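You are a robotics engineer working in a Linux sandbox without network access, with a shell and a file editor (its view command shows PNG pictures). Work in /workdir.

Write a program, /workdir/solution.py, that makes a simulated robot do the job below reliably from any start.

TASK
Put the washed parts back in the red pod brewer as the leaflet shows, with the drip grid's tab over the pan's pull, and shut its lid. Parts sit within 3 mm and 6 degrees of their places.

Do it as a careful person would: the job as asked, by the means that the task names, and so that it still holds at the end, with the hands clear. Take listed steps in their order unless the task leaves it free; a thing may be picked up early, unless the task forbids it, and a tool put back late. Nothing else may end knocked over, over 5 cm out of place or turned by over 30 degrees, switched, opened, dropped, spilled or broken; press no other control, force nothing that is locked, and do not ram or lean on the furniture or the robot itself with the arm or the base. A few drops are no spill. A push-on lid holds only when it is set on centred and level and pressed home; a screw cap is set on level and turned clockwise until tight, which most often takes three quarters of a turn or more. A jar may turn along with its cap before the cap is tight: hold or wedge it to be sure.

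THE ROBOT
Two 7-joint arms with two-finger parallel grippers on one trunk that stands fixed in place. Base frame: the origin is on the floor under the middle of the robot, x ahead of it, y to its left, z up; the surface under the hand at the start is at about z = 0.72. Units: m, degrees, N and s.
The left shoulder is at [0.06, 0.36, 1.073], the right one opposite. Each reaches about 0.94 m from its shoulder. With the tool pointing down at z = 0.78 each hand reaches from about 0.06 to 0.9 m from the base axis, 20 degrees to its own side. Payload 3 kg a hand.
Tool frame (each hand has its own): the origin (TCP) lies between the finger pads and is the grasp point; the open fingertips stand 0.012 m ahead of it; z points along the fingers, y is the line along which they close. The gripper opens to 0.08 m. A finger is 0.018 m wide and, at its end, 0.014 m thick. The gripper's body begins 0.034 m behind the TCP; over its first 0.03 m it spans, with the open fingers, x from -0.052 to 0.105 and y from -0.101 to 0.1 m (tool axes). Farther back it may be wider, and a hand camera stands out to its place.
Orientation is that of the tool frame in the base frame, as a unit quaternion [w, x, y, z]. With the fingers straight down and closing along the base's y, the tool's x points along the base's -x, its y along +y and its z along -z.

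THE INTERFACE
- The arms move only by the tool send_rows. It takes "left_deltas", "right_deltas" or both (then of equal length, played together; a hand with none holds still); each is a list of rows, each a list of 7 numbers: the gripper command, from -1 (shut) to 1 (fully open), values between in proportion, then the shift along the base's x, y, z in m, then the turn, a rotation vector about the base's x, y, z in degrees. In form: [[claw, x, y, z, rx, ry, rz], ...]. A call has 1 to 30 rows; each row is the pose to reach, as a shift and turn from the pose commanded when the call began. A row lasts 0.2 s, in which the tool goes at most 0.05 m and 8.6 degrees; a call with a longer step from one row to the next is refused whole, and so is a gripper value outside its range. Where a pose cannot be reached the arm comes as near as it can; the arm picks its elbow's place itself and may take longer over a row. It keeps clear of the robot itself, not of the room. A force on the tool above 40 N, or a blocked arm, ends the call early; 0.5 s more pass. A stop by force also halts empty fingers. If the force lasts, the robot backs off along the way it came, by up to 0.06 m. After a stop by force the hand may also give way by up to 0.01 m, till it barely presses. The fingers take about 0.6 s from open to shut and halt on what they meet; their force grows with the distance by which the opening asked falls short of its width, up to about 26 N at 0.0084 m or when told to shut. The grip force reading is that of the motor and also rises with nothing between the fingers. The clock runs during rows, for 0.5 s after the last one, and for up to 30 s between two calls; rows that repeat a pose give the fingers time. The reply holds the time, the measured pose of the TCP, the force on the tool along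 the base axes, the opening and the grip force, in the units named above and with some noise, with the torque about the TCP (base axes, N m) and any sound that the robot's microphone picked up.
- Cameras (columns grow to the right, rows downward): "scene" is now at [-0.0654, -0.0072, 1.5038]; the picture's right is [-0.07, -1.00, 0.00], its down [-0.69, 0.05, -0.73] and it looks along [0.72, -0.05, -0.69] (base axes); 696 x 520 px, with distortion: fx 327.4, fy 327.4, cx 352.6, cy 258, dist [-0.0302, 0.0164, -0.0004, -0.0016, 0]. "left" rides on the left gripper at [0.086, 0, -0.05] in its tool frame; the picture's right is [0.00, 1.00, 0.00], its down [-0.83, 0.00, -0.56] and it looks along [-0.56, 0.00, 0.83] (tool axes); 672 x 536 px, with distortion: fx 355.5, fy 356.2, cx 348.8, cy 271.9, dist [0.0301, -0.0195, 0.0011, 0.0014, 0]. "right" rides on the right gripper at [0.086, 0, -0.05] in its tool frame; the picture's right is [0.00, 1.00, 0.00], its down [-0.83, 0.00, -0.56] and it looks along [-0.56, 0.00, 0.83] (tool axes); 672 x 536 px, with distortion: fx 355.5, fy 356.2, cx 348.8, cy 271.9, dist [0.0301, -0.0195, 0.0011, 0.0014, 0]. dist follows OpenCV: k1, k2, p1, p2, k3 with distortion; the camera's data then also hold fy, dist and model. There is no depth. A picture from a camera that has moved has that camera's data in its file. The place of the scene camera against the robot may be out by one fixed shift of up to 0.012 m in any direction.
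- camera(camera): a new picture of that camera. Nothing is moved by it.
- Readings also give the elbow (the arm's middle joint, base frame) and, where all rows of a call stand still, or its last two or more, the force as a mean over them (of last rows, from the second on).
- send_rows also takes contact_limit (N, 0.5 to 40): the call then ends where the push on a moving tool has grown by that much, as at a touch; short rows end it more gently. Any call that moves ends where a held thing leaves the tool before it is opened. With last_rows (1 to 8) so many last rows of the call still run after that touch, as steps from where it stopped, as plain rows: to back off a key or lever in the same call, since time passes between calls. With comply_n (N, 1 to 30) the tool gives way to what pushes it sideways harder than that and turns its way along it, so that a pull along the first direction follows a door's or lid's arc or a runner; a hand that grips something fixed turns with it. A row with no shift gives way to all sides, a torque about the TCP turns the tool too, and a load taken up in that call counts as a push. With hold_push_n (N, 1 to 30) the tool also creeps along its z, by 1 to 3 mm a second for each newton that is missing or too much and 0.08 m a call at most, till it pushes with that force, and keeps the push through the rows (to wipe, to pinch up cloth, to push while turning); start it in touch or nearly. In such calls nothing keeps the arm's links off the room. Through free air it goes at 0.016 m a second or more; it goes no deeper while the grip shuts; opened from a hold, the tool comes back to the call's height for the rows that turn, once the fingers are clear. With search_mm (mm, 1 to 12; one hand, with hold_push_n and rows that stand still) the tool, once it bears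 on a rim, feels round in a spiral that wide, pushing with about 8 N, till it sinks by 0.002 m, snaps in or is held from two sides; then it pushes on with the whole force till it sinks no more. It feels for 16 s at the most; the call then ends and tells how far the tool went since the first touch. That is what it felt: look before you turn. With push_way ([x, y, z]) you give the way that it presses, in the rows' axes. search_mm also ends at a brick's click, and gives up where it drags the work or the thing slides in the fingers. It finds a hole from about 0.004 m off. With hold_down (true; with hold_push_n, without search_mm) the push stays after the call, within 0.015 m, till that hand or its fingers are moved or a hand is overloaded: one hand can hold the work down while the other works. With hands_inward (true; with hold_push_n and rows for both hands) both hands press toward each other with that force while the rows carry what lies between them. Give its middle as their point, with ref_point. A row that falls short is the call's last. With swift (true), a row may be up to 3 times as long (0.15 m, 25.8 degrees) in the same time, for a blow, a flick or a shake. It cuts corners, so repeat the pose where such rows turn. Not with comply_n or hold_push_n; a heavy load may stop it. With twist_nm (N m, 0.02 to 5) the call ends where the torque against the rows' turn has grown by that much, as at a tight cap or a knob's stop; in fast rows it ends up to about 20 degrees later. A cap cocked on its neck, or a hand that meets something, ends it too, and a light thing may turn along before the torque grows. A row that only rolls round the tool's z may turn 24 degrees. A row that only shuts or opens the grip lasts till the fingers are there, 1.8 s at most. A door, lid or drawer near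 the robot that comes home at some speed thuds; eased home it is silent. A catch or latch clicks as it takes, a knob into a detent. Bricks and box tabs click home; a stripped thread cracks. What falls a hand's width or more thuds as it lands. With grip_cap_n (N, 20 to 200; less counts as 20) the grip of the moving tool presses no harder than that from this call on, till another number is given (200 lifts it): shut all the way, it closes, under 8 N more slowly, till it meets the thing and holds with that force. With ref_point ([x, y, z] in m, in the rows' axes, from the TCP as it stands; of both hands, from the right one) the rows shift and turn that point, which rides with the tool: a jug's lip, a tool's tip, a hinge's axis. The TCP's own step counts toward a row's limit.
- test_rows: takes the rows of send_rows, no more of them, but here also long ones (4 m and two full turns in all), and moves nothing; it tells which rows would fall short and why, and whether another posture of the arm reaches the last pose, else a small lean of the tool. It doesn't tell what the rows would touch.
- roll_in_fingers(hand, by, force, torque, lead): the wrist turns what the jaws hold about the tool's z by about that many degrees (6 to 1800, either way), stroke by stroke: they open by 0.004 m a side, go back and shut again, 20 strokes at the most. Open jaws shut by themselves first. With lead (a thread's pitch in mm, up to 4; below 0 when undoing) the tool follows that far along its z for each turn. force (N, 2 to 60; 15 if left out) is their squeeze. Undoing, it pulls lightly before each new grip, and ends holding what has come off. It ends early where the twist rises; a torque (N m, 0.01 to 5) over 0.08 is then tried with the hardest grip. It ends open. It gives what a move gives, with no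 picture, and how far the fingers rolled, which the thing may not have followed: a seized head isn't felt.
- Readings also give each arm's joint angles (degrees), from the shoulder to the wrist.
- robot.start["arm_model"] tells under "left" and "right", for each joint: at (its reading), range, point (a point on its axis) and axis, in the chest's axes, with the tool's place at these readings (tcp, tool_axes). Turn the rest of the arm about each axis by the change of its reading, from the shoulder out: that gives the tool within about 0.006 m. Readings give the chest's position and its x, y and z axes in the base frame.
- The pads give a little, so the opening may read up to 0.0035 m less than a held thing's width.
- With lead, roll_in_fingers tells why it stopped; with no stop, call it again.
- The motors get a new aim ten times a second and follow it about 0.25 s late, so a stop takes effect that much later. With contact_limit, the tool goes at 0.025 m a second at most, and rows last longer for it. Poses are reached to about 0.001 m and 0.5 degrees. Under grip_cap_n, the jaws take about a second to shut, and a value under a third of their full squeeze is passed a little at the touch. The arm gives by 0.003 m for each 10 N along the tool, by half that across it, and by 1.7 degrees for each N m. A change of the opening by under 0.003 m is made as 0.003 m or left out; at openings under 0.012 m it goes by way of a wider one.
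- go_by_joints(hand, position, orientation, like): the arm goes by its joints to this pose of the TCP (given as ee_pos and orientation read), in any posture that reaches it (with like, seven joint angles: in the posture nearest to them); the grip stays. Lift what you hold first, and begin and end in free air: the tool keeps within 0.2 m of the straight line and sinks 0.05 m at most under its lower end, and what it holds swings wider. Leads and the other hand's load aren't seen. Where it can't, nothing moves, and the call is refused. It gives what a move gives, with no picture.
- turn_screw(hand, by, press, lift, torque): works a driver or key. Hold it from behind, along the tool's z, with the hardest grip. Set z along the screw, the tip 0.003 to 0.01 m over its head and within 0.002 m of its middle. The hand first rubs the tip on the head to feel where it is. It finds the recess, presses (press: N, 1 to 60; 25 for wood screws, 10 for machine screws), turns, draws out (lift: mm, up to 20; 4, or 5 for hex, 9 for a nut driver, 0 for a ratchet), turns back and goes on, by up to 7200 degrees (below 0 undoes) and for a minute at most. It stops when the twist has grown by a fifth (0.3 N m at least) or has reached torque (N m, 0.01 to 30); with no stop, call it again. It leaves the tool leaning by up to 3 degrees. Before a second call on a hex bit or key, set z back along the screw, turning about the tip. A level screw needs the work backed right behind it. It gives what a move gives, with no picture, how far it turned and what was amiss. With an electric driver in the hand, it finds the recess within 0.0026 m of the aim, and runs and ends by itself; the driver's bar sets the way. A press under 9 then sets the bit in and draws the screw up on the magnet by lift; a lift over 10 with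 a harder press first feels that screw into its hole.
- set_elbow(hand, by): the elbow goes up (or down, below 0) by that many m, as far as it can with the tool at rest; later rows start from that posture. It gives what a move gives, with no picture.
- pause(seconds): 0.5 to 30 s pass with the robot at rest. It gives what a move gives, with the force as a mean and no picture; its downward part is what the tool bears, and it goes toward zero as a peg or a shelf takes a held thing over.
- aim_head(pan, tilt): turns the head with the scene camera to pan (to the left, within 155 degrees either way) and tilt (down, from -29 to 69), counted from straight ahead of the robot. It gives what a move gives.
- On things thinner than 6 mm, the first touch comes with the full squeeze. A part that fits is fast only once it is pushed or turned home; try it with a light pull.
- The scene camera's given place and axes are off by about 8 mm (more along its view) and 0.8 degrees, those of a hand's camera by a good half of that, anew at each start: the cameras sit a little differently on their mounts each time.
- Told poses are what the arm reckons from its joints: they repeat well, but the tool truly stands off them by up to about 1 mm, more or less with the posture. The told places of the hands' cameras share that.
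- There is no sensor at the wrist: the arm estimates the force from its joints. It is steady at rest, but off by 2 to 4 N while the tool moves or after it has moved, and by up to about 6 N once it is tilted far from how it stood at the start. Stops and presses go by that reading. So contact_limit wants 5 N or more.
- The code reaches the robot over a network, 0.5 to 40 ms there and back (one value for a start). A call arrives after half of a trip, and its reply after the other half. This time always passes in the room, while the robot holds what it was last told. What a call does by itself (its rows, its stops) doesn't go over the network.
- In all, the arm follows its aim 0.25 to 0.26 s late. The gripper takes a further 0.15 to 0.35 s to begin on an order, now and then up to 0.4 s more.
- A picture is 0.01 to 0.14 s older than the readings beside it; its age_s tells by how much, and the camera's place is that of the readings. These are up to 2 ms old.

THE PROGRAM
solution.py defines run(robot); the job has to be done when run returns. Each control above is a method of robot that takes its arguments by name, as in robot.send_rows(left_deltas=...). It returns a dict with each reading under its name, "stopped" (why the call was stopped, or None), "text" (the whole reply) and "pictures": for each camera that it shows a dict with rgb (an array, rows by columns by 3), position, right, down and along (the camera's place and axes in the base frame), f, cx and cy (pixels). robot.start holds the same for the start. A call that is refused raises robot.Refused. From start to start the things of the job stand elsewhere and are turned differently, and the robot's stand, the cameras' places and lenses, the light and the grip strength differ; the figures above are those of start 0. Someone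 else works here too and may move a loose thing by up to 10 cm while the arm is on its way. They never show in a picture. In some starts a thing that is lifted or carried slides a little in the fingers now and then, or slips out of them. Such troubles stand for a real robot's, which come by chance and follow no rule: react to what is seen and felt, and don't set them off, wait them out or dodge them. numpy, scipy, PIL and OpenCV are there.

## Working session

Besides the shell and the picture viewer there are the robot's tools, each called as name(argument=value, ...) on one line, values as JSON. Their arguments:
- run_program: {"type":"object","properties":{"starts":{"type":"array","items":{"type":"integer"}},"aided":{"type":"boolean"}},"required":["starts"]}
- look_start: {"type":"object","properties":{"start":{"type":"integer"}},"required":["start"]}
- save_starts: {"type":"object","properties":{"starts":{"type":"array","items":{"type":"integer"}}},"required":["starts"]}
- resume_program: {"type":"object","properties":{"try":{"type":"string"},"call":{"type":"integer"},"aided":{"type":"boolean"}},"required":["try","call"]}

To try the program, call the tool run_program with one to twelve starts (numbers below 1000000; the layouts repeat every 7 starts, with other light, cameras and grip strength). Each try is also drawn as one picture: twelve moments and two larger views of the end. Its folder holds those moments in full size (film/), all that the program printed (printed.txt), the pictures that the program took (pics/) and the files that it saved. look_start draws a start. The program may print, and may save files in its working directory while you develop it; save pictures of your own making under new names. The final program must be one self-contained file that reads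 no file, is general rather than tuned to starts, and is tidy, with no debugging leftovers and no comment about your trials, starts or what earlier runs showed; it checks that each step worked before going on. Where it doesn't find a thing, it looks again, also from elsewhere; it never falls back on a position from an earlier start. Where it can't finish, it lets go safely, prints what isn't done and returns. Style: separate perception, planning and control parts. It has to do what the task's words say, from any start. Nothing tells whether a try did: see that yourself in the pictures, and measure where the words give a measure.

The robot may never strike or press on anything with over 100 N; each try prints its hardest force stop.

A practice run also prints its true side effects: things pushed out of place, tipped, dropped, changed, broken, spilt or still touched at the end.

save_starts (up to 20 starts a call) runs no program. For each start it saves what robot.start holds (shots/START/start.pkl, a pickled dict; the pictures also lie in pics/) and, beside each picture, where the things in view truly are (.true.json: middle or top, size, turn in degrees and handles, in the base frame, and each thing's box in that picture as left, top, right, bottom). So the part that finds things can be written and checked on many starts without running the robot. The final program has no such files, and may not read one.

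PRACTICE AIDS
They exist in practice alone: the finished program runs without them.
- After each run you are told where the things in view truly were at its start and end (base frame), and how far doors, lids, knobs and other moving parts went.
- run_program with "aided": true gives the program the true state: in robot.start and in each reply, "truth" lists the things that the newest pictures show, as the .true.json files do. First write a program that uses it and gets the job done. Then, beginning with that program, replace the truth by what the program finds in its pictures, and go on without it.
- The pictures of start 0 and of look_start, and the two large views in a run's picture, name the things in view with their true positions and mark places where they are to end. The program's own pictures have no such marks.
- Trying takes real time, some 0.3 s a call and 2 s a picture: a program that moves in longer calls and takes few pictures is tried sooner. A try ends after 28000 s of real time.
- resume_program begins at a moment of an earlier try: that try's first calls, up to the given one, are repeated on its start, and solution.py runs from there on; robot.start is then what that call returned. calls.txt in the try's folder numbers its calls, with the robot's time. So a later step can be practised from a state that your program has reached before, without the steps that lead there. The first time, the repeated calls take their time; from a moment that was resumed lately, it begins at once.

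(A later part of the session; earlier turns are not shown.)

```bash
cd /workdir && ls -la . src dev runs && wc -l src/*.py && cat src/a_geometry.py src/b_shapes.py src/c_parts.py
```

```text
.:
total 84
drwxr-xr-x  8 agent agent  4096 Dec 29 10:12 .
drwxr-xr-x 22 root  root   4096 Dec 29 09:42 ..
drwxr-xr-x  2 agent agent  4096 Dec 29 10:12 dev
drwxr-xr-x  2 agent agent  4096 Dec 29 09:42 pics
drwxr-xr-x  9 agent agent  4096 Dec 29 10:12 runs
drwxr-xr-x 22 agent agent  4096 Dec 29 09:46 shots
-rw-r--r--  1 agent agent 50547 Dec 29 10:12 solution.py
drwxr-xr-x  2 agent agent  4096 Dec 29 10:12 src
drwxr-xr-x  3 agent agent  4096 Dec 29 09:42 start0

dev:
total 14776
drwxr-xr-x 2 agent agent    4096 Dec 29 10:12 .
drwxr-xr-x 8 agent agent    4096 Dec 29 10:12 ..
-rw-r--r-- 1 agent agent     156 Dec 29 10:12 build.sh
-rw-r--r-- 1 agent agent    1210 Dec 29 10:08 core.py
-rw-r--r-- 1 agent agent   29421 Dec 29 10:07 dims.pkl
-rw-r--r-- 1 agent agent    7218 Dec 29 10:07 dims.py
-rw-r--r-- 1 agent agent     400 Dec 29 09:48 e1.py
-rw-r--r-- 1 agent agent    1513 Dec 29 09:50 e2.py
-rw-r--r-- 1 agent agent    2270 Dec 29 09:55 e3.py
-rw-r--r-- 1 agent agent    1623 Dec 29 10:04 e4.py
-rw-r--r-- 1 agent agent     933 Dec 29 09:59 hand.py
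-rw-r--r-- 1 agent agent    1167 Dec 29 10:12 hook.py
-rw-r--r-- 1 agent agent 2292726 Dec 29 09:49 leaf0.png
-rw-r--r-- 1 agent agent 2371569 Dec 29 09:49 leaf1.png
-rw-r--r-- 1 agent agent 2414931 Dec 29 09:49 leaf2.png
-rw-r--r-- 1 agent agent 2270625 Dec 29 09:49 leaf3.png
-rw-r--r-- 1 agent agent 2242015 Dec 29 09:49 leaf4.png
-rw-r--r-- 1 agent agent    4783 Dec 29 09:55 lib0.py
-rw-r--r-- 1 agent agent 2806589 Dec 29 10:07 m.png
-rw-r--r-- 1 agent agent  599471 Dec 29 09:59 m1.png
-rw-r--r-- 1 agent agent     951 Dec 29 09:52 mont.py
-rw-r--r-- 1 agent agent    1114 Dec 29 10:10 o1.txt
-rw-r--r-- 1 agent agent    1127 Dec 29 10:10 o2.txt
-rw-r--r-- 1 agent agent    3278 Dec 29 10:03 ortho.py
-rw-r--r-- 1 agent agent    3301 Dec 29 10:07 params.py
-rw-r--r-- 1 agent agent    1007 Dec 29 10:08 t_detect.py
-rw-r--r-- 1 agent agent     568 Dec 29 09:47 tab.py

runs:
total 36
drwxr-xr-x 9 agent agent 4096 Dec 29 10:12 .
drwxr-xr-x 8 agent agent 4096 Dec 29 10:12 ..
drwxr-xr-x 3 agent agent 4096 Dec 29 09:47 002_start1
drwxr-xr-x 4 agent agent 4096 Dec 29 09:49 003_start0
drwxr-xr-x 4 agent agent 4096 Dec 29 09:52 004_start2
drwxr-xr-x 4 agent agent 4096 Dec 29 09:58 005_start0
drwxr-xr-x 4 agent agent 4096 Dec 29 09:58 005_start1
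drwxr-xr-x 4 agent agent 4096 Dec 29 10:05 006_start1
drwxr-xr-x 4 agent agent 4096 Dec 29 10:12 007_start1

src:
total 68
drwxr-xr-x 2 agent agent 4096 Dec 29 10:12 .
drwxr-xr-x 8 agent agent 4096 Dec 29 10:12 ..
-rw-r--r-- 1 agent agent 2486 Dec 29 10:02 a_geometry.py
-rw-r--r-- 1 agent agent 6061 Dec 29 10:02 b_shapes.py
-rw-r--r-- 1 agent agent 4018 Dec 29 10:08 c_parts.py
-rw-r--r-- 1 agent agent 7830 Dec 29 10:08 d_vision.py
-rw-r--r-- 1 agent agent 7487 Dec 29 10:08 e_locate.py
-rw-r--r-- 1 agent agent 9567 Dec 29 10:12 f_plan.py
-rw-r--r-- 1 agent agent 2916 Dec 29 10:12 g_control.py
-rw-r--r-- 1 agent agent 9015 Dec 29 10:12 h_job.py
   89 src/a_geometry.py
  124 src/b_shapes.py
   86 src/c_parts.py
  153 src/d_vision.py
  141 src/e_locate.py
  205 src/f_plan.py
   66 src/g_control.py
  184 src/h_job.py
 1048 total
"""Reassembles the red pod brewer: pan, grid, tank, filter, cover, pod holder, then the lid.

Perception fits solid models of the parts to the edges in the hand cameras' pictures, planning
picks grips and collision-free ways, and control moves the arms under force limits. Every part is
measured in the fingers before it goes in, and measured again in its place after it is let go.
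Units are metres, degrees and newtons; a pose is a 4 x 4 matrix.
"""
import itertools

import cv2
import numpy as np
from scipy.spatial.transform import Rotation

# ======================================================================================
# Geometry
# ======================================================================================

UP = np.array([0.0, 0.0, 1.0])


def pose(position=(0, 0, 0), rotation=None):
    result = np.eye(4)
    result[:3, 3] = position
    if rotation is not None:
        result[:3, :3] = rotation
    return result


def shift(x=0.0, y=0.0, z=0.0):
    return pose((x, y, z))


def turn(axis, degrees):
    return pose(rotation=Rotation.from_euler(axis, degrees, degrees=True).as_matrix())


def flat(x, y, z, yaw):
    return shift(x, y, z) @ turn("z", yaw)


def inverse(frame):
    back = frame[:3, :3].T
    return pose(-back @ frame[:3, 3], back)


def apply(frame, points):
    return np.asarray(points) @ frame[:3, :3].T + frame[:3, 3]


def from_twist(vector):
    """The pose for a shift and a rotation vector (radians)."""
    return pose(vector[:3], Rotation.from_rotvec(vector[3:]).as_matrix())


def to_twist(frame):
    return np.r_[frame[:3, 3], Rotation.from_matrix(frame[:3, :3]).as_rotvec()]


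def yaw_of(frame):
    return float(np.degrees(np.arctan2(frame[1, 0], frame[0, 0])))


def tilt_of(frame):
    return float(np.degrees(np.arccos(np.clip(frame[2, 2], -1, 1))))


def gap_between(a, b):
    """Distance and angle between two poses."""
    twist = to_twist(inverse(a) @ b)
    return float(np.linalg.norm(twist[:3])), float(np.degrees(np.linalg.norm(twist[3:])))


def wrap(angle, period=360.0):
    return (angle + period / 2) % period - period / 2


def unit(vectors):
    return vectors / np.maximum(np.linalg.norm(vectors, axis=-1, keepdims=True), 1e-12)


def dot(a, b):
    return np.einsum("...i,...i->...", a, b)


def spread(metres, degrees):
    """Standard deviations of a twist, each given as one number or one for each axis."""
    return np.r_[np.broadcast_to(metres, 3), np.radians(np.broadcast_to(degrees, 3))]


# ======================================================================================
# Perception: models of the things
# ======================================================================================

COLOURS = {
    "table": (0.76, 0.76, 0.73), "black": (0.16, 0.16, 0.16), "red": (0.50, 0.13, 0.12),
    "blue": (0.14, 0.24, 0.56), "steel": (0.55, 0.56, 0.55), "cream": (0.72, 0.71, 0.65),
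    "shade": (0.35, 0.35, 0.33), "glass": (0.60, 0.72, 0.78), "robot": (np.nan,) * 3,
}


class Shape:
    """Boxes and upright cylinders, with sample points along the edges that can be seen.

    An outline sample lies on the axis of a rounded edge between two faces and counts where the
    edge is a silhouette. A mark is a border between two colours on a surface.
    """

    def __init__(self, spacing=0.004):
        self.spacing = spacing
        self.solids = []
        self._parts = []

    def _add(self, point, tangent, first, second, radius=0.0, side=0.0, cue=(0, 0, 0)):
        columns = [np.broadcast_to(v, point.shape) for v in (point, tangent, first, second, cue)]
        self._parts.append(np.column_stack(columns + [np.full((len(point), 2), (radius, side))]))

    def _along(self, start, end):
        start, end = np.asarray(start, float), np.asarray(end, float)
        count = max(1, round(np.linalg.norm(end - start) / self.spacing))
        steps = (np.arange(count) + 0.5) / count
        return start + steps[:, None] * (end - start), unit(end - start)

    def _around(self, radius):
        count = round(2 * np.pi * radius / self.spacing)
        angles = 2 * np.pi * np.arange(count) / count
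        radial = np.column_stack([np.cos(angles), np.sin(angles), 0 * angles])
        return radial, np.cross(UP, radial)

    def box(self, x, y, z, colour, bevel=0.0, outline=True):
        low, high = np.sort([x, y, z]).T
        self.solids.append((False, low, high, colour))
        inner, axes = np.array([low + bevel, high - bevel]), np.eye(3)
        for axis, i, j in itertools.product(range(3 if outline else 0), (0, 1), (0, 1)):
            a, b = (axis + 1) % 3, (axis + 2) % 3
            ends = inner.copy()
            ends[:, a], ends[:, b] = inner[i, a], inner[j, b]
            self._add(*self._along(*ends), (2 * i - 1) * axes[a], (2 * j - 1) * axes[b], bevel)
        return self

    def walls(self, x, y, z, thickness, colour):
        for sign, wall_x, wall_y in zip((1, -1), x, y):
            self.box((wall_x, wall_x + sign * thickness), y, z, colour)
            self.box(x, (wall_y, wall_y + sign * thickness), z, colour)
        return self

    def cylinder(self, radius, z, colour, bevel=0.0, outline=True):
        self.solids.append((True, np.array([-radius, -radius, z[0]]), np.array([radius, radius, z[1]]), colour))
        radial, tangent = self._around(radius)
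        for sign, height in zip((-1, 1), z if outline else ()):
            centre = (radius - bevel) * radial + (height - sign * bevel) * UP
            self._add(centre, tangent, radial, sign * UP, bevel)
            self._add(*self._along((z[0] + bevel) * UP, (z[1] - bevel) * UP), 0, 0, radius, sign)
        return self

    def line_mark(self, start, end, across, before, beyond):
        """On a top face: the colour changes from `before` to `beyond` in the direction `across`."""
        self._add(*self._along(start, end), across, UP, cue=np.subtract(COLOURS[beyond], COLOURS[before]))
        return self

    def ring_mark(self, centre, radius, inside, outside):
        radial, tangent = self._around(radius)
        self._add(centre + radius * radial, tangent, radial, UP, cue=np.subtract(COLOURS[outside], COLOURS[inside]))
        return self

    def band_mark(self, radius, height, below, above):
        radial, tangent = self._around(radius)
        self._add(radius * radial + height * UP, tangent, UP, radial, cue=np.subtract(COLOURS[above], COLOURS[below]))
        return self

    def done(self):
        table = np.vstack(self._parts) if self._parts else np.zeros((0, 17))
        self.point, self.tangent, self.first, self.second, self.cue = np.split(table[:, :15], 5, axis=1)
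        self.radius, self.side = table[:, 15], table[:, 16]
        self.is_mark = self.cue.any(axis=1)
        self.is_round, self.low, self.high = (np.array([s[i] for s in self.solids]) for i in range(3))
        self.colours = np.array([COLOURS[s[3]] for s in self.solids])
        self.is_glass = self.solids[0][3] == "glass"
        return self

    def hit(self, eye, rays):
        """Distance along each ray to the first solid that it meets, and that solid's colour."""
        with np.errstate(divide="ignore", invalid="ignore"):
            ends = (np.stack([self.low, self.high]) - eye)[:, None] / rays[None, :, None]
        near, far = ends.min(axis=0).max(axis=2), ends.max(axis=0).min(axis=2)
        if self.is_round.any():
            a, b = dot(rays[:, :2], rays[:, :2])[:, None] + 1e-12, (rays[:, :2] @ eye[:2])[:, None]
            root = b * b - a * (eye[:2] @ eye[:2] - self.high[:, 0] ** 2)
            half = np.sqrt(np.maximum(root, 0))
            near = np.where(self.is_round, np.maximum(near, (-b - half) / a), near)
            far = np.where(self.is_round, np.minimum(far, (-b + half) / a), far)
        near = np.where((near < far) & (near > 0), near, np.inf)
        return near.min(axis=1), self.colours[near.argmin(axis=1)]

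    def distance(self, points):
        """Distance from each point to the nearest solid."""
        beyond = np.abs(points[:, None] - (self.low + self.high) / 2) - (self.high - self.low) / 2
        beyond = np.maximum(beyond, 0)
        across = np.hypot(beyond[..., 0], beyond[..., 1])
        radial = np.maximum(np.hypot(points[:, 0], points[:, 1])[:, None] - self.high[:, 0], 0)
        return np.hypot(np.where(self.is_round, radial, across), beyond[..., 2]).min(axis=1)


def both(half):
    return -half, half


class Body:
    """A shape at a pose in the base frame."""

    def __init__(self, shape, frame):
        self.shape, self.frame = shape, frame


# Each thing's frame has its origin under its middle, x toward the brewer's back, y to its left.

def brewer_shape():
    shape = Shape(0.005)
    shape.box(both(0.1047), both(0.0557), (0, 0.012), "black", 0.0035)                # base
    shape.box((0.0011, 0.1017), both(0.0497), (0.003, 0.1997), "red", 0.0075)         # column
    shape.box((-0.0768, 0.006), both(0.0449), (0.1482, 0.1997), "red")                # head
    shape.box((-0.0729, 0.002), both(0.0403), (0.141, 0.1482), "black")
    shape.ring_mark((-0.0351, 0, 0.1997), 0.0258, "black", "red")                     # well
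    for sign in (1, -1):
        shape.box((-0.0926, 0.001), (sign * 0.049, sign * 0.0534), (0.012, 0.0217), "black", 0.001)    # rail
        shape.box((0.0094, 0.0244), (sign * 0.0334, sign * 0.0408), (0.1997, 0.2258), "red", 0.002)    # hinge
    shape.box((-0.0187, 0.0988), (-0.1277, -0.05), (0, 0.012), "black", 0.0035)       # tank seat
    return shape.walls((-0.0152, 0.0952), (-0.1242, -0.0633), (0.012, 0.0252), 0.0022, "black").done()


def lid_shape():
    """In the hinge's frame, shut."""
    shape = Shape().box((-0.0943, -0.0148), both(0.0451), (-0.0193, 0.0052), "black", 0.0025)
    shape.box((-0.016, -0.0036), both(0.0451), (-0.001, 0.0052), "black", outline=False)
    return shape.box((-0.1162, -0.0943), both(0.0218), (-0.0021, 0.0045), "steel", 0.002).done()


def pan_shape():
    shape = Shape().walls(both(0.0546), both(0.0472), (0, 0.0254), 0.0023, "black")
    shape.box(both(0.0546), both(0.0472), (0, 0.002), "black", outline=False)
    return shape.box((-0.0796, -0.0526), both(0.0154), (0.0079, 0.0236), "black", 0.003).done()


def grid_shape():
    shape = Shape().box(both(0.0514), both(0.0437), (0, 0.0028), "steel")
    shape.box((-0.0505, -0.0455), both(0.016), (0.0028, 0.0195), "steel", 0.001)
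    for y, (sign, x) in itertools.product(np.linspace(-0.035, 0.035, 8), ((-1, -0.040), (1, 0.045))):
        side = y + sign * 0.0017
        shape.line_mark((-0.040, side, 0.0028), (0.045, side, 0.0028), (0, sign, 0), "shade", "steel")
        shape.line_mark((x, y - 0.0017, 0.0028), (x, y + 0.0017, 0.0028), (sign, 0, 0), "shade", "steel")
    return shape.done()


def tank_shape():
    return Shape().box(both(0.0517), both(0.027), (0, 0.1621), "glass", 0.004).done()


def filter_shape():
    shape = Shape(0.002).cylinder(0.0161, (0, 0.012), "cream", 0.002).cylinder(0.0161, (0.012, 0.0268), "black")
    shape.cylinder(0.0161, (0.0268, 0.0472), "cream", 0.006).cylinder(0.0049, (0.0472, 0.1253), "blue")
    return shape.cylinder(0.010, (0.1253, 0.1461), "blue", 0.002).done()


def cover_shape():
    shape = Shape().box(both(0.0527), both(0.0278), (0.007, 0.0123), "black", 0.0025)
    shape.box(both(0.047), both(0.021), (0, 0.007), "black")
    return shape.box(both(0.0237), both(0.0055), (0.009, 0.027), "black", 0.002).done()


def holder_shape():
    shape = Shape(0.002).cylinder(0.0254, (0, 0.0641), "cream", 0.0006)
    return shape.ring_mark((0, 0, 0.0641), 0.0213, "shade", "cream").done()


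BRIGHTNESS, BLUENESS = (0.3, 0.5, 0.2), (-1.0, 0.0, 1.0)


class Kind:
    """How a thing looks. Its edges show in `channel`, a mix of log colours, with at least `contrast`.

    It looks the same after a turn of `period` degrees (0: after any turn).
    """

    def __init__(self, name, shape, period, channel, contrast):
        self.name, self.shape, self.period, self.channel, self.contrast = name, shape, period, channel, contrast


BREWER = Kind("brewer", brewer_shape(), 360, BRIGHTNESS, 0.5)
PAN = Kind("drip pan", pan_shape(), 360, BRIGHTNESS, 0.6)
GRID = Kind("drip grid", grid_shape(), 360, BRIGHTNESS, 0.12)
TANK = Kind("water tank", tank_shape(), 180, BLUENESS, 0.10)
FILTER = Kind("water filter", filter_shape(), 0, BLUENESS, 0.4)
COVER = Kind("tank cover", cover_shape(), 180, BRIGHTNESS, 0.6)
HOLDER = Kind("pod holder", holder_shape(), 0, BRIGHTNESS, 0.25)
LID = Kind("lid", lid_shape(), 360, BRIGHTNESS, 0.3)

HINGE = shift(0.017, 0, 0.219)
LID_OPEN = 105.0
```

```bash
cd /workdir && cat src/d_vision.py src/e_locate.py
```

```text
# ======================================================================================
# Perception: pictures and edges
# ======================================================================================

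MOUNT = pose((0.086, 0, -0.05), np.array([[0, 1, 0], [-0.8264, 0, -0.5631], [-0.5631, 0, 0.8264]]).T)


def finger_shape(gap):
    """What the fingers hide from their own camera, in the tool frame."""
    shape = Shape()
    for sign in (1, -1):
        inner = gap / 2 - 0.002
        shape.box(both(0.012), (sign * inner, sign * (inner + 0.020)), (-0.015, 0.014), "robot", outline=False)
        shape.box(both(0.014), (sign * inner, sign * (inner + 0.034)), (-0.040, -0.004), "robot", outline=False)
    return shape.done()


class Calibration:
    """A hand camera's pose relative to its told pose, and the pixels by which bright bleeds into dark."""

    def __init__(self):
        self.error, self.bleed = np.eye(4), 0.3


class View:
    """A picture from a hand camera."""

    def __init__(self, picture, gap, calibration):
        self.rgb = picture["rgb"].astype(np.float32) / 255
        axes = np.column_stack([picture["right"], picture["down"], picture["along"]])
        self.told = pose(picture["position"], Rotation.from_matrix(axes).as_matrix())
        self.tool = self.told @ inverse(MOUNT)
        self.calibration = calibration
        self.focal = np.array([picture["f"], picture.get("fy", picture["f"])])
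        self.centre = np.array([picture["cx"], picture["cy"]])
        self.lens = np.asarray(picture.get("dist", np.zeros(5)), float)
        self.fingers = Body(finger_shape(gap), self.tool)

    @property
    def camera(self):
        return self.told @ self.calibration.error

    def pixels(self, local):
        """Projects points that are given in the camera's frame."""
        k1, k2, p1, p2, k3 = self.lens
        depth = np.maximum(local[..., 2], 1e-3)
        x, y = np.clip(local[..., 0] / depth, -1.3, 1.3), np.clip(local[..., 1] / depth, -1.3, 1.3)
        r2 = x * x + y * y
        gain = 1 + r2 * (k1 + r2 * (k2 + r2 * k3)) + 2 * (p1 * y + p2 * x)
        return np.stack([x * gain + p2 * r2, y * gain + p1 * r2], axis=-1) * self.focal + self.centre

    def project(self, points):
        return self.pixels(apply(inverse(self.camera), points))

    def shows(self, pixels, margin=6):
        return ((pixels >= margin) & (pixels < np.array(self.rgb.shape[1::-1]) - margin)).all(axis=-1)

    def sample(self, pixels):
        grid = pixels.astype(np.float32)
        return cv2.remap(self.rgb, grid[..., 0], grid[..., 1], cv2.INTER_LINEAR, borderMode=cv2.BORDER_REPLICATE)


def trace(eye, targets, bodies):
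    """Depth and colour of what is seen toward each target, and the depth of glass on the way."""
    rays = unit(targets - eye)
    depth, glass = np.full((2, len(rays)), np.inf)
    colour = np.tile(COLOURS["table"], (len(rays), 1))
    for body in bodies:
        reach, tone = body.shape.hit(apply(inverse(body.frame), eye), rays @ body.frame[:3, :3])
        if body.shape.is_glass:
            glass = np.minimum(glass, reach)
        else:
            colour[reach < depth] = tone[reach < depth]
            depth = np.minimum(depth, reach)
    colour[glass < depth] *= COLOURS["glass"]
    return depth, colour, glass


class Edges:
    """The edge samples of a body that a view should show, with the colour step across each."""

    def __init__(self, view, body, others=(), stride=1):
        shape, camera = body.shape, view.camera
        eye = apply(inverse(body.frame), camera[:3, 3])
        index = np.arange(0, len(shape.point), stride)
        point, tangent, first, second = (a[index] for a in (shape.point, shape.tangent, shape.first, shape.second))
        radius, side, is_mark = shape.radius[index, None], shape.side[index], shape.is_mark[index]
        sight = eye - point
        sight_across = sight - dot(sight, tangent)[:, None] * tangent
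        lateral = unit(np.cross(tangent, sight_across))
        lateral *= np.where(side != 0, side, np.sign(dot(lateral, first + second * ~is_mark[:, None])))[:, None]
        sine = np.minimum(radius / np.linalg.norm(sight_across, axis=1, keepdims=True), 1)
        normal = sine * unit(sight_across) + np.sqrt(1 - sine ** 2) * lateral
        on_outline = (dot(normal, first) >= 0) & (dot(normal, second) >= 0)
        keep = np.where(is_mark, dot(unit(sight), second) > 0.2, on_outline)
        surface = point + radius * normal
        keep &= view.shows(view.project(apply(body.frame, surface)))
        corner = np.where(side[:, None] != 0, surface, point + radius * (first + second))
        index, surface, corner, lateral, tangent, is_mark = (
            a[keep] for a in (index, surface, corner, lateral, tangent, is_mark))

        distance = np.linalg.norm(corner - eye, axis=1)
        probes = np.vstack([corner - 0.0004 * lateral, corner + 0.0004 * lateral, corner + 0.0018 * lateral])
        depth, colour, glass = trace(camera[:3, 3], apply(body.frame, probes), [body, view.fingers, *others])
        colour = colour.reshape(3, -1, 3)
        cover = (depth if shape.is_glass else np.minimum(depth, glass)).reshape(3, -1)
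        cue = np.where(is_mark[:, None], shape.cue[index], colour[1] - colour[0])
        keep = (cover[:2] > distance - 0.004).all(axis=0) & ~np.isnan(colour).any(axis=(0, 2))
        keep &= is_mark | (np.abs(colour[2] - colour[1]).max(axis=1) < 0.1)
        keep &= np.linalg.norm(cue, axis=1) > 0.15

        self.view = view
        self.index, self.local, self.cue = index[keep], surface[keep], cue[keep]
        self.polarity = np.sign(self.cue.sum(axis=1)) * ~is_mark[keep]
        self.points = apply(body.frame, self.local)
        self.pixel = view.project(self.points)
        self.along = unit(view.project(self.points + 1e-3 * tangent[keep] @ body.frame[:3, :3].T) - self.pixel)
        outward = view.project(self.points + 1e-3 * lateral[keep] @ body.frame[:3, :3].T) - self.pixel
        self.normal = self.along[:, ::-1] * (1, -1)
        self.normal *= np.sign(dot(self.normal, outward))[:, None]

    def __len__(self):
        return len(self.index)

    def search(self, reach):
        """Finds each edge in the picture, within `reach` pixels of where it is expected."""
        self.offset, self.found = np.zeros(len(self)), np.zeros(len(self), bool)
        if not len(self):
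            return self
        steps = np.arange(-reach - 3, reach + 3.01, 0.5)
        line = self.pixel[:, None] + steps[:, None] * self.normal[:, None]
        colours = sum(self.view.sample(line + s * self.along[:, None]) for s in (-2, -1, 0, 1, 2)) / 5
        signal = dot(colours, (self.cue / dot(self.cue, self.cue)[:, None])[:, None])
        kernel = np.arange(-5, 6) * np.exp(-np.arange(-5, 6) ** 2 / 8)
        slope = cv2.filter2D(signal, -1, kernel[None] / kernel[6:].sum())[:, 5:-5]
        steps = steps[6:-6]
        left, middle, right = slope[:, :-2], slope[:, 1:-1], slope[:, 2:]
        merit = np.where((middle >= left) & (middle > right), np.minimum(middle, 0.6), 0)
        pick = np.arange(len(self)), (merit * np.exp(-(steps / reach) ** 2)).argmax(axis=1)
        bend = np.minimum(left[pick] - 2 * middle[pick] + right[pick], -1e-9)
        self.found = merit[pick] > 0.15
        self.offset = steps[pick[1]] + 0.25 * (left[pick] - right[pick]) / bend
        self.offset += self.view.calibration.bleed * self.polarity
        return self

    def gradient(self):
        """How far each sample moves across its edge, in pixels for each metre of a base-frame shift."""
        camera = self.view.camera
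        local = apply(inverse(camera), self.points)
        across = self.normal * self.view.focal / local[:, 2:]
        return np.column_stack([across, -dot(across, local[:, :2]) / local[:, 2]]) @ camera[:3, :3].T


# ======================================================================================
# Perception: finding and fitting poses
# ======================================================================================

ON_TABLE = spread((0.02, 0.02, 0.0005), (0.1, 0.1, 20))
IN_FINGERS = spread((0.005, 0.001, 0.005), (1.0, 10, 1.0))
ANYHOW = spread(0.005, 5)
STEADY = spread(0.0007, 0.12)


class Unknown:
    """A body whose pose is to be fitted, and how far it may shift along and turn about an anchor's axes."""

    def __init__(self, body, sigma, anchor=None):
        self.body, self.sigma = body, sigma
        self.anchor = body.frame.copy() if anchor is None else anchor
        self.mounted = inverse(self.anchor) @ body.frame
        self.twist = np.zeros(6)

    def advance(self, step):
        self.twist += step
        self.body.frame = self.anchor @ from_twist(self.twist) @ self.mounted


def twist_columns(edges, gradient, frame):
    return np.hstack([gradient @ frame[:3, :3], np.cross(edges.points - frame[:3, 3], gradient) @ frame[:3, :3]])


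def fit(views, unknowns, scenery, reaches=(5, 3, 2.5), calibration=None):
    """Moves the unknown bodies, and corrects `calibration` if given, till model and picture edges meet."""
    bodies = [u.body for u in unknowns] + list(scenery)
    for reach in reaches:
        sigma, value = [u.sigma for u in unknowns], [u.twist for u in unknowns]
        if calibration is not None:
            sigma += [spread(0.005, 0.5), [0.15]]
            value += [to_twist(calibration.error), [calibration.bleed - 0.3]]
        weight, value = np.concatenate(sigma) ** -2.0, np.concatenate(value)
        rows, offsets = [], []
        for view, (k, unknown) in itertools.product(views, enumerate(unknowns)):
            edges = Edges(view, unknown.body, [b for b in bodies if b is not unknown.body]).search(reach)
            gradient, row = edges.gradient(), np.zeros((len(edges), len(value)))
            row[:, 6 * k:6 * k + 6] = twist_columns(edges, gradient, unknown.anchor @ shift(*unknown.twist[:3]))
            if calibration is not None:
                row[:, -7:-1], row[:, -1] = -twist_columns(edges, gradient, view.camera), -edges.polarity
            rows.append(row[edges.found])
            offsets.append(edges.offset[edges.found])
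        rows, offsets, step = np.vstack(rows), np.concatenate(offsets), np.zeros(len(value))
        for scale in np.geomspace(reach / 2, max(reach / 8, 0.4), 6):
            weighted = rows.T / (1 + ((offsets - rows @ step) / scale) ** 2)
            step = np.linalg.solve(weighted @ rows + np.diag(weight), weighted @ offsets - weight * value)
        for k, unknown in enumerate(unknowns):
            unknown.advance(step[6 * k:6 * k + 6])
        if calibration is not None:
            calibration.error = calibration.error @ from_twist(step[-7:-1])
            calibration.bleed += step[-1]


def support(views, body, scenery):
    """The share of the body's expected edges that the pictures bear out."""
    searched = [Edges(view, body, [b for b in scenery if b is not body]).search(2.5) for view in views]
    agreeing = sum(np.sum(e.found & (np.abs(e.offset) < 1.0)) for e in searched)
    return float(agreeing / max(sum(len(e) for e in searched), 0.08 * len(body.shape.point)))


class Matcher:
    """Scores many poses of a thing at once, by edges of the right slant within `slack` pixels."""

    BINS = 16

    def __init__(self, view, kind, slack):
        self.view, self.kind = view, kind
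        image = np.log(cv2.GaussianBlur(view.rgb, (0, 0), 1.0) + 0.06) @ np.float32(kind.channel)
        dx, dy = (cv2.Sobel(image, cv2.CV_32F, *order) / 2.5 for order in ((1, 0), (0, 1)))
        strength = np.clip(np.hypot(dx, dy) / kind.contrast * 1.5 - 0.5, 0, 1)
        slant = np.arctan2(dy, dx)
        disc = cv2.getStructuringElement(cv2.MORPH_ELLIPSE, (2 * slack + 1, 2 * slack + 1))
        layers = []
        for angle in 2 * np.pi * np.arange(self.BINS) / self.BINS:
            layer = strength * (np.cos(slant - angle) > 0.92)
            layers.append(cv2.GaussianBlur(cv2.dilate(layer.astype(np.float32), disc), (0, 0), slack / 2))
        self.layers = np.pad(np.array(layers), ((0, 0), (1, 1), (1, 1)))

    def best(self, frame, shifts, scenery=(), stride=1):
        """The score and pose of the best among the given base-frame shifts of `frame`."""
        edges = Edges(self.view, Body(self.kind.shape, frame), scenery, stride)
        rise = edges.cue @ self.kind.channel
        used = np.abs(rise) > 0.08
        normal = edges.normal[used] * np.sign(rise[used, None])
        bins = np.round(np.arctan2(normal[:, 1], normal[:, 0]) * self.BINS / (2 * np.pi)).astype(int) % self.BINS
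        camera = self.view.camera
        local = apply(inverse(camera), edges.points[used]) + (shifts @ camera[:3, :3])[:, None]
        pixel = np.clip(self.view.pixels(local.astype(np.float32)) + 1.5, 0, np.array(self.layers.shape[:0:-1]) - 1)
        scores = self.layers[bins, pixel[..., 1].astype(int), pixel[..., 0].astype(int)].sum(axis=1)
        scores /= max(used.sum(), 0.06 * len(self.kind.shape.point) / stride) + 3
        return float(scores.max()), pose(shifts[scores.argmax()]) @ frame


def lattice(extent, step, first=(1, 0, 0), second=(0, 1, 0)):
    ticks = np.arange(-extent, extent + 1e-9, step)
    return (ticks[:, None, None] * np.array(first) + ticks[:, None] * np.array(second)).reshape(-1, 3)


def leading(scored, count, apart):
    """The best poses that lie at least `apart` or 25 degrees from each other."""
    chosen = []
    for _, frame in sorted(scored, key=lambda entry: -entry[0]):
        if all(d > apart or a > 25 for d, a in (gap_between(frame, other) for other in chosen)):
            chosen.append(frame)
        if len(chosen) == count:
            break
    return chosen


def refine_on_table(view, kind, guesses, scenery, extent=0.012):
    """The support and pose of the best fit near any of the guesses."""
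    matcher, results = Matcher(view, kind, 2), [(0.0, None)]
    for guess in guesses:
        turns = np.arange(-9, 10, 3) if kind.period else [0]
        scored = [matcher.best(guess @ turn("z", a), lattice(extent, 0.002), scenery) for a in turns]
        for frame in leading(scored, 2, 0.005):
            body = Body(kind.shape, frame)
            fit([view], [Unknown(body, ON_TABLE)], scenery, (6, 4, 3, 2.5))
            results.append((support([view], body, scenery), body.frame))
    return max(results, key=lambda entry: entry[0])


def find_on_table(view, kind, height, scenery, area):
    """Searches the part of the table in `area` (x and y limits) for an upright thing."""
    matcher, cell = Matcher(view, kind, 4), 0.08
    stride = len(kind.shape.point) // 350 + 1
    yaws = np.arange(-kind.period / 2, kind.period / 2, 12) if kind.period else [0]
    scored = []
    for x, y in itertools.product(*(np.arange(low + cell / 2, high + cell / 2, cell) for low, high in area)):
        if view.shows(view.project(np.array([x, y, height])), -20):
            scored += [matcher.best(flat(x, y, height, yaw), lattice(cell / 2, 0.008), (), stride) for yaw in yaws]
    middle = kind.shape.high.max(axis=0) * UP / 2
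    scored = [entry for entry in sorted(scored, key=lambda entry: -entry[0])[:80]
              if all(b.shape.distance(apply(inverse(b.frame) @ entry[1], [middle]))[0] > 0.012 for b in scenery)]
    return refine_on_table(view, kind, leading(scored, 5, 0.02), scenery)
```

```bash
cd /workdir && cat src/f_plan.py src/g_control.py
```

```text
# ======================================================================================
# Planning
# ======================================================================================

FINGERS_DOWN = turn("y", 180)
SHOULDERS = {"left": np.array([0.06, 0.36, 1.073]), "right": np.array([0.06, -0.36, 1.073])}
WRIST_TURNS = {"left": (-150, 95), "right": (-95, 150)}     # headings, from the arm's own direction
WRIST_REACH = (0.25, 0.713)


def tool_pose(position, heading, lean):
    """Fingers down and leaning forward by `lean`, with the camera trailing behind `heading`."""
    return flat(*position, heading) @ turn("y", -lean) @ FINGERS_DOWN


def looking_at(target, distance, heading, lean):
    """The tool pose from which its camera has `target` in the middle of the picture."""
    camera = tool_pose((0, 0, 0), heading, lean) @ MOUNT
    return pose(target - distance * camera[:3, 2], camera[:3, :3]) @ inverse(MOUNT)


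def bearing(side, tool):
    offset = tool[:3, 3] - SHOULDERS[side]
    return np.degrees(np.arctan2(offset[1], offset[0]))


def heading_of(side, tool):
    """The tool's heading, counted so that the wrist never has to pass its stop."""
    middle = bearing(side, tool) + np.mean(WRIST_TURNS[side])
    return middle + wrap(np.degrees(np.arctan2(-tool[0, 1], tool[1, 1])) - middle)


def wrist_of(side, tool):
    axis, flange = tool[:3, 2], apply(tool, (0, 0, -0.207))
    toward = SHOULDERS[side] - flange
    return flange + 0.088 * unit(toward - dot(toward, axis) * axis)


def reachable(side, tool):
    stretch = np.linalg.norm(wrist_of(side, tool) - SHOULDERS[side])
    low, high = WRIST_TURNS[side]
    return WRIST_REACH[0] < stretch < WRIST_REACH[1] and low < heading_of(side, tool) - bearing(side, tool) < high


def between(side, start, end, shares):
    """Tool poses on the straight way, with the wrist turning the way round that it can."""
    first, last = heading_of(side, start), heading_of(side, end)
    leaning = (turn("z", -first) @ start)[:3, :3]
    change = Rotation.from_matrix((turn("z", -last) @ end)[:3, :3] @ leaning.T).as_rotvec()
    return [flat(*(start[:3, 3] + s * (end[:3, 3] - start[:3, 3])), first + s * (last - first))
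            @ from_twist(np.r_[0, 0, 0, s * change]) @ pose(rotation=leaning) for s in shares]


def span(side, start, end):
    """The distance and the angle that the tool covers on the straight way."""
    turned = heading_of(side, end) - heading_of(side, start)
    return gap_between(start, end)[0], abs(turned) + gap_between(turn("z", turned) @ start, end)[1]


def hand_shape(gap):
    shape = Shape(0.007)
    for sign in (1, -1):
        for width, inner, outer, z in ((0.009, 0, 0.014, (-0.008, 0.012)), (0.010, 0.004, 0.021, (-0.020, -0.008)),
                                       (0.011, 0.010, 0.027, (-0.034, -0.020))):
            shape.box(both(width), (sign * (gap / 2 + inner), sign * (gap / 2 + outer)), z, "robot")
    shape.box(both(0.021), both(0.102), (-0.125, -0.034), "robot")
    shape.box((-0.052, -0.02), both(0.018), (-0.085, -0.045), "robot")
    shape.box((0.02, 0.08), both(0.007), (-0.10, -0.065), "robot")          # camera bracket
    shape.box((0.072, 0.106), both(0.016), (-0.085, -0.050), "robot")       # camera
    shape.box(both(0.035), (0, 0.097), (-0.16, -0.112), "robot")
    return shape.cylinder(0.047, (-0.31, -0.105), "robot").done()


def nearest(body, other, horizon):
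    """How near one body's edges come to another's solids, up to `horizon`."""
    edge = ~body.shape.is_mark
    points, radius = apply(inverse(other.frame) @ body.frame, body.shape.point[edge]), body.shape.radius[edge]
    reach = (horizon + radius)[:, None]
    close = ((points > other.shape.low.min(axis=0) - reach) & (points < other.shape.high.max(axis=0) + reach))
    close = close.all(axis=1)
    return np.min(other.shape.distance(points[close]) - radius[close], initial=horizon)


def distance_between(a, b, horizon=0.03):
    return min(nearest(a, b, horizon), nearest(b, a, horizon))


def lowest(body):
    shape = body.shape
    upright = shape.side == 0
    return np.min(apply(body.frame, shape.point[upright])[:, 2] - shape.radius[upright])


class Space:
    """The room that one hand has, with what it carries (a body in the tool frame), among obstacles."""

    def __init__(self, side, gap, obstacles, table, load=None):
        self.side, self.obstacles, self.table = side, obstacles, table
        self.moving = [Body(hand_shape(gap), np.eye(4))] + ([load] if load else [])

    def clearance(self, tool):
        if not reachable(self.side, tool):
            return -1.0
        bodies = [Body(b.shape, tool @ b.frame) for b in self.moving]
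        wrist = wrist_of(self.side, tool)
        room = [lowest(b) - self.table + 0.004 for b in bodies] + [wrist[2] - self.table - 0.08]
        for obstacle in self.obstacles:
            room += [distance_between(b, obstacle) for b in bodies]
            room.append(obstacle.shape.distance(apply(inverse(obstacle.frame), [wrist]))[0] - 0.08)
        return min(room)

    def way_is_clear(self, start, end, margin):
        distance, angle = span(self.side, start, end)
        shares = np.linspace(0, 1, int(distance / 0.015 + angle / 6) + 2)
        coarse_first = np.concatenate([shares[4::8], shares[::8], shares[2::4], shares[1::2]])
        return all(self.clearance(between(self.side, start, end, [s])[0]) >= margin for s in coarse_first)

    def route(self, start, goal, margin=0.018):
        """Waypoints of a short and low way to `goal`, or None."""
        margin = max(min(margin, 0.8 * self.clearance(start), 0.8 * self.clearance(goal)), 0.001)
        heights = np.sort([start[2, 3], goal[2, 3]])
        options = []
        for height in (heights[0], *(heights[1] + np.array([0, 0.03, 0.06, 0.1, 0.15, 0.21, 0.28, 0.36]))):
            a, b = (shift(z=max(height - end[2, 3], 0)) @ end for end in (start, goal))
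            ways = [[a, b]]
            for x, y, share in itertools.product((0, -0.06, -0.12, -0.2), (0, -0.08, 0.08), (0.1, 0.5, 0.9)):
                ways.append([a, shift(x, y) @ between(self.side, a, b, [share])[0], b])
            for way in ways:
                way = [start, *way, goal]
                length = np.linalg.norm(np.diff([w[:3, 3] for w in way], axis=0), axis=1).sum()
                options.append((length + 0.03 * len(way), way))
        known = {}

        def leg_is_clear(a, b):
            key = a.tobytes() + b.tobytes()
            if key not in known:
                known[key] = np.allclose(a, b) or self.way_is_clear(a, b, margin)
            return known[key]

        for _, way in sorted(options, key=lambda option: option[0]):
            if all(leg_is_clear(a, b) for a, b in zip(way, way[1:])):
                return [b for a, b in zip(way, way[1:]) if not np.allclose(a, b)]
        return None


class Grip:
    """A way to hold a part: the grasp point and heading in its frame, the width there, and leans to try."""

    def __init__(self, point, heading, width, leans, spare=0.016):
        self.point, self.heading, self.width, self.leans = point, heading, width, leans
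        self.opening = min(width + spare, 0.08)

    def tool(self, lean):
        return tool_pose(self.point, self.heading, lean)


class Step:
    """One step of the leaflet: a part, its place in the brewer's frame and how it goes in.

    `entry` is the part's offset from its place where it is lined up, just clear of the opening.
    """

    def __init__(self, kind, side, place, entry, grip, other_grips=()):
        self.kind, self.side, self.place, self.entry = kind, side, shift(*place), np.array(entry, float)
        self.grip, self.other_grips = grip, other_grips


STEPS = [
    Step(PAN, "left", (-0.0538, 0, 0.012), (-0.04, 0, 0.015),
         Grip((-0.069, 0, 0.0185), 0, 0.031, (18, 12, 24, 30))),
    Step(GRID, "left", (-0.0538, 0, 0.033), (0, 0, 0.009),
         Grip((-0.048, 0, 0.0205), 0, 0.032, (30, 27)),
         [Grip((-0.048, 0, 0.0185), heading, 0.005, (0, 15, -15)) for heading in (90, -90)]),
    Step(TANK, "right", (0.040, -0.0936, 0.012), (0, 0, 0.018),
         Grip((-0.0503, 0, 0.146), 90, 0.003, (15, 20, 12), 0.024)),
    Step(FILTER, "right", (0.040, -0.0936, 0.015), (0, 0, 0.166),
         Grip((0, 0, 0.140), 90, 0.020, (15, 12, 18))),
    Step(COVER, "right", (0.040, -0.0936, 0.167), (0, 0, 0.012),
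         Grip((0, 0, 0.0295), 90, 0.047, (18, 24, 30, 34))),
    Step(HOLDER, "left", (-0.0351, 0, 0.1482), (0, 0, 0.057),
         Grip((0, 0, 0.064), 0, 0.051, (15, 20))),
]
STAND_OFF = shift(z=0.055)


def equivalents(kind, frame):
    """The frames that describe the same upright part."""
    return [frame @ turn("z", a) for a in np.arange(0, 360, kind.period or 15)]


def choose_grip(side, kind, frame, grips, obstacles, table):
    """The grip with the most room, as (grip, part frame, tool pose), or None."""
    options = []
    for grip in grips:
        space = Space(side, grip.opening, obstacles, table)
        for (rank, lean), same in itertools.product(enumerate(grip.leans), equivalents(kind, frame)):
            tool = same @ grip.tool(lean)
            space.table = table - 0.02
            room = min(space.clearance(shift(z=z) @ tool) for z in (0, 0.02, 0.04, STAND_OFF[2, 3]))
            if room > 0.005:
                awkward = abs(heading_of(side, tool) - grip.heading / 2)
                options.append((min(room, 0.015) - 0.001 * rank - 2e-5 * awkward, grip, same, tool))
    return max(options, key=lambda option: option[0])[1:] if options else None


# ======================================================================================
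# Control
# ======================================================================================

class Trouble(Exception):
    """A step did not go as planned."""


class Arm:
    """One arm with its gripper and camera."""

    def __init__(self, robot, side):
        self.robot, self.side = robot, side
        self.calibration = Calibration()
        self._read(robot.start)
        self.claw = float(np.clip(self.gap / 0.04 - 1, -1, 1))

    def _read(self, reply):
        w, x, y, z = reply[f"{self.side}_orientation"]
        self.tool = pose(reply[f"{self.side}_ee_pos"], Rotation.from_quat([x, y, z, w]).as_matrix())
        self.gap = reply[f"{self.side}_finger_gap"]
        self.force = np.array(reply[f"{self.side}_contact_force"])
        return reply

    def _send(self, poses, **limits):
        """Plays tool poses as rows; returns why the call stopped, if it did."""
        rows = []
        for target in poses:
            turned = Rotation.from_matrix(target[:3, :3] @ self.tool[:3, :3].T).as_rotvec(degrees=True)
            rows.append([float(v) for v in (self.claw, *(target[:3, 3] - self.tool[:3, 3]), *turned)])
        return self._read(self.robot.send_rows(**{f"{self.side}_deltas": rows}, **limits))["stopped"]

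    def look(self):
        reply = self._read(self.robot.camera(camera=self.side))
        view = View(reply["pictures"][self.side], self.gap, self.calibration)
        self.tool = view.tool
        return view

    def set_opening(self, width):
        self.claw = float(np.clip(width / 0.04 - 1, -1, 1))
        self._send([self.tool] * 5)

    def move(self, target, pace=1.0):
        """Goes straight through free air, easing in and out."""
        for _ in range(3):
            distance, angle = span(self.side, self.tool, target)
            count = int(max(distance / 0.028, angle / 5) / pace) + 2
            if count > 28:
                self.move(between(self.side, self.tool, target, [0.5])[0], pace)
                return self.move(target, pace)
            shares = (1 - np.cos(np.linspace(0, np.pi, count + 1)[1:])) / 2
            stopped = self._send(between(self.side, self.tool, target, [*shares, 1]))
            if stopped:
                raise Trouble(f"the {self.side} arm stopped: {stopped}")
            distance, angle = gap_between(self.tool, target)
            if distance < 0.003 and angle < 1.5:
                return None
        raise Trouble(f"the {self.side} arm fell short")

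    def feel(self, offset, limit=6.0):
        """Shifts slowly by `offset`; returns True if it met something on the way."""
        count = int(np.clip(np.linalg.norm(offset) / 0.003, 1, 28))
        steps = [pose(np.asarray(offset) * (i + 1) / count) @ self.tool for i in range(count)]
        return bool(self._send(steps + steps[-1:], contact_limit=limit))
```

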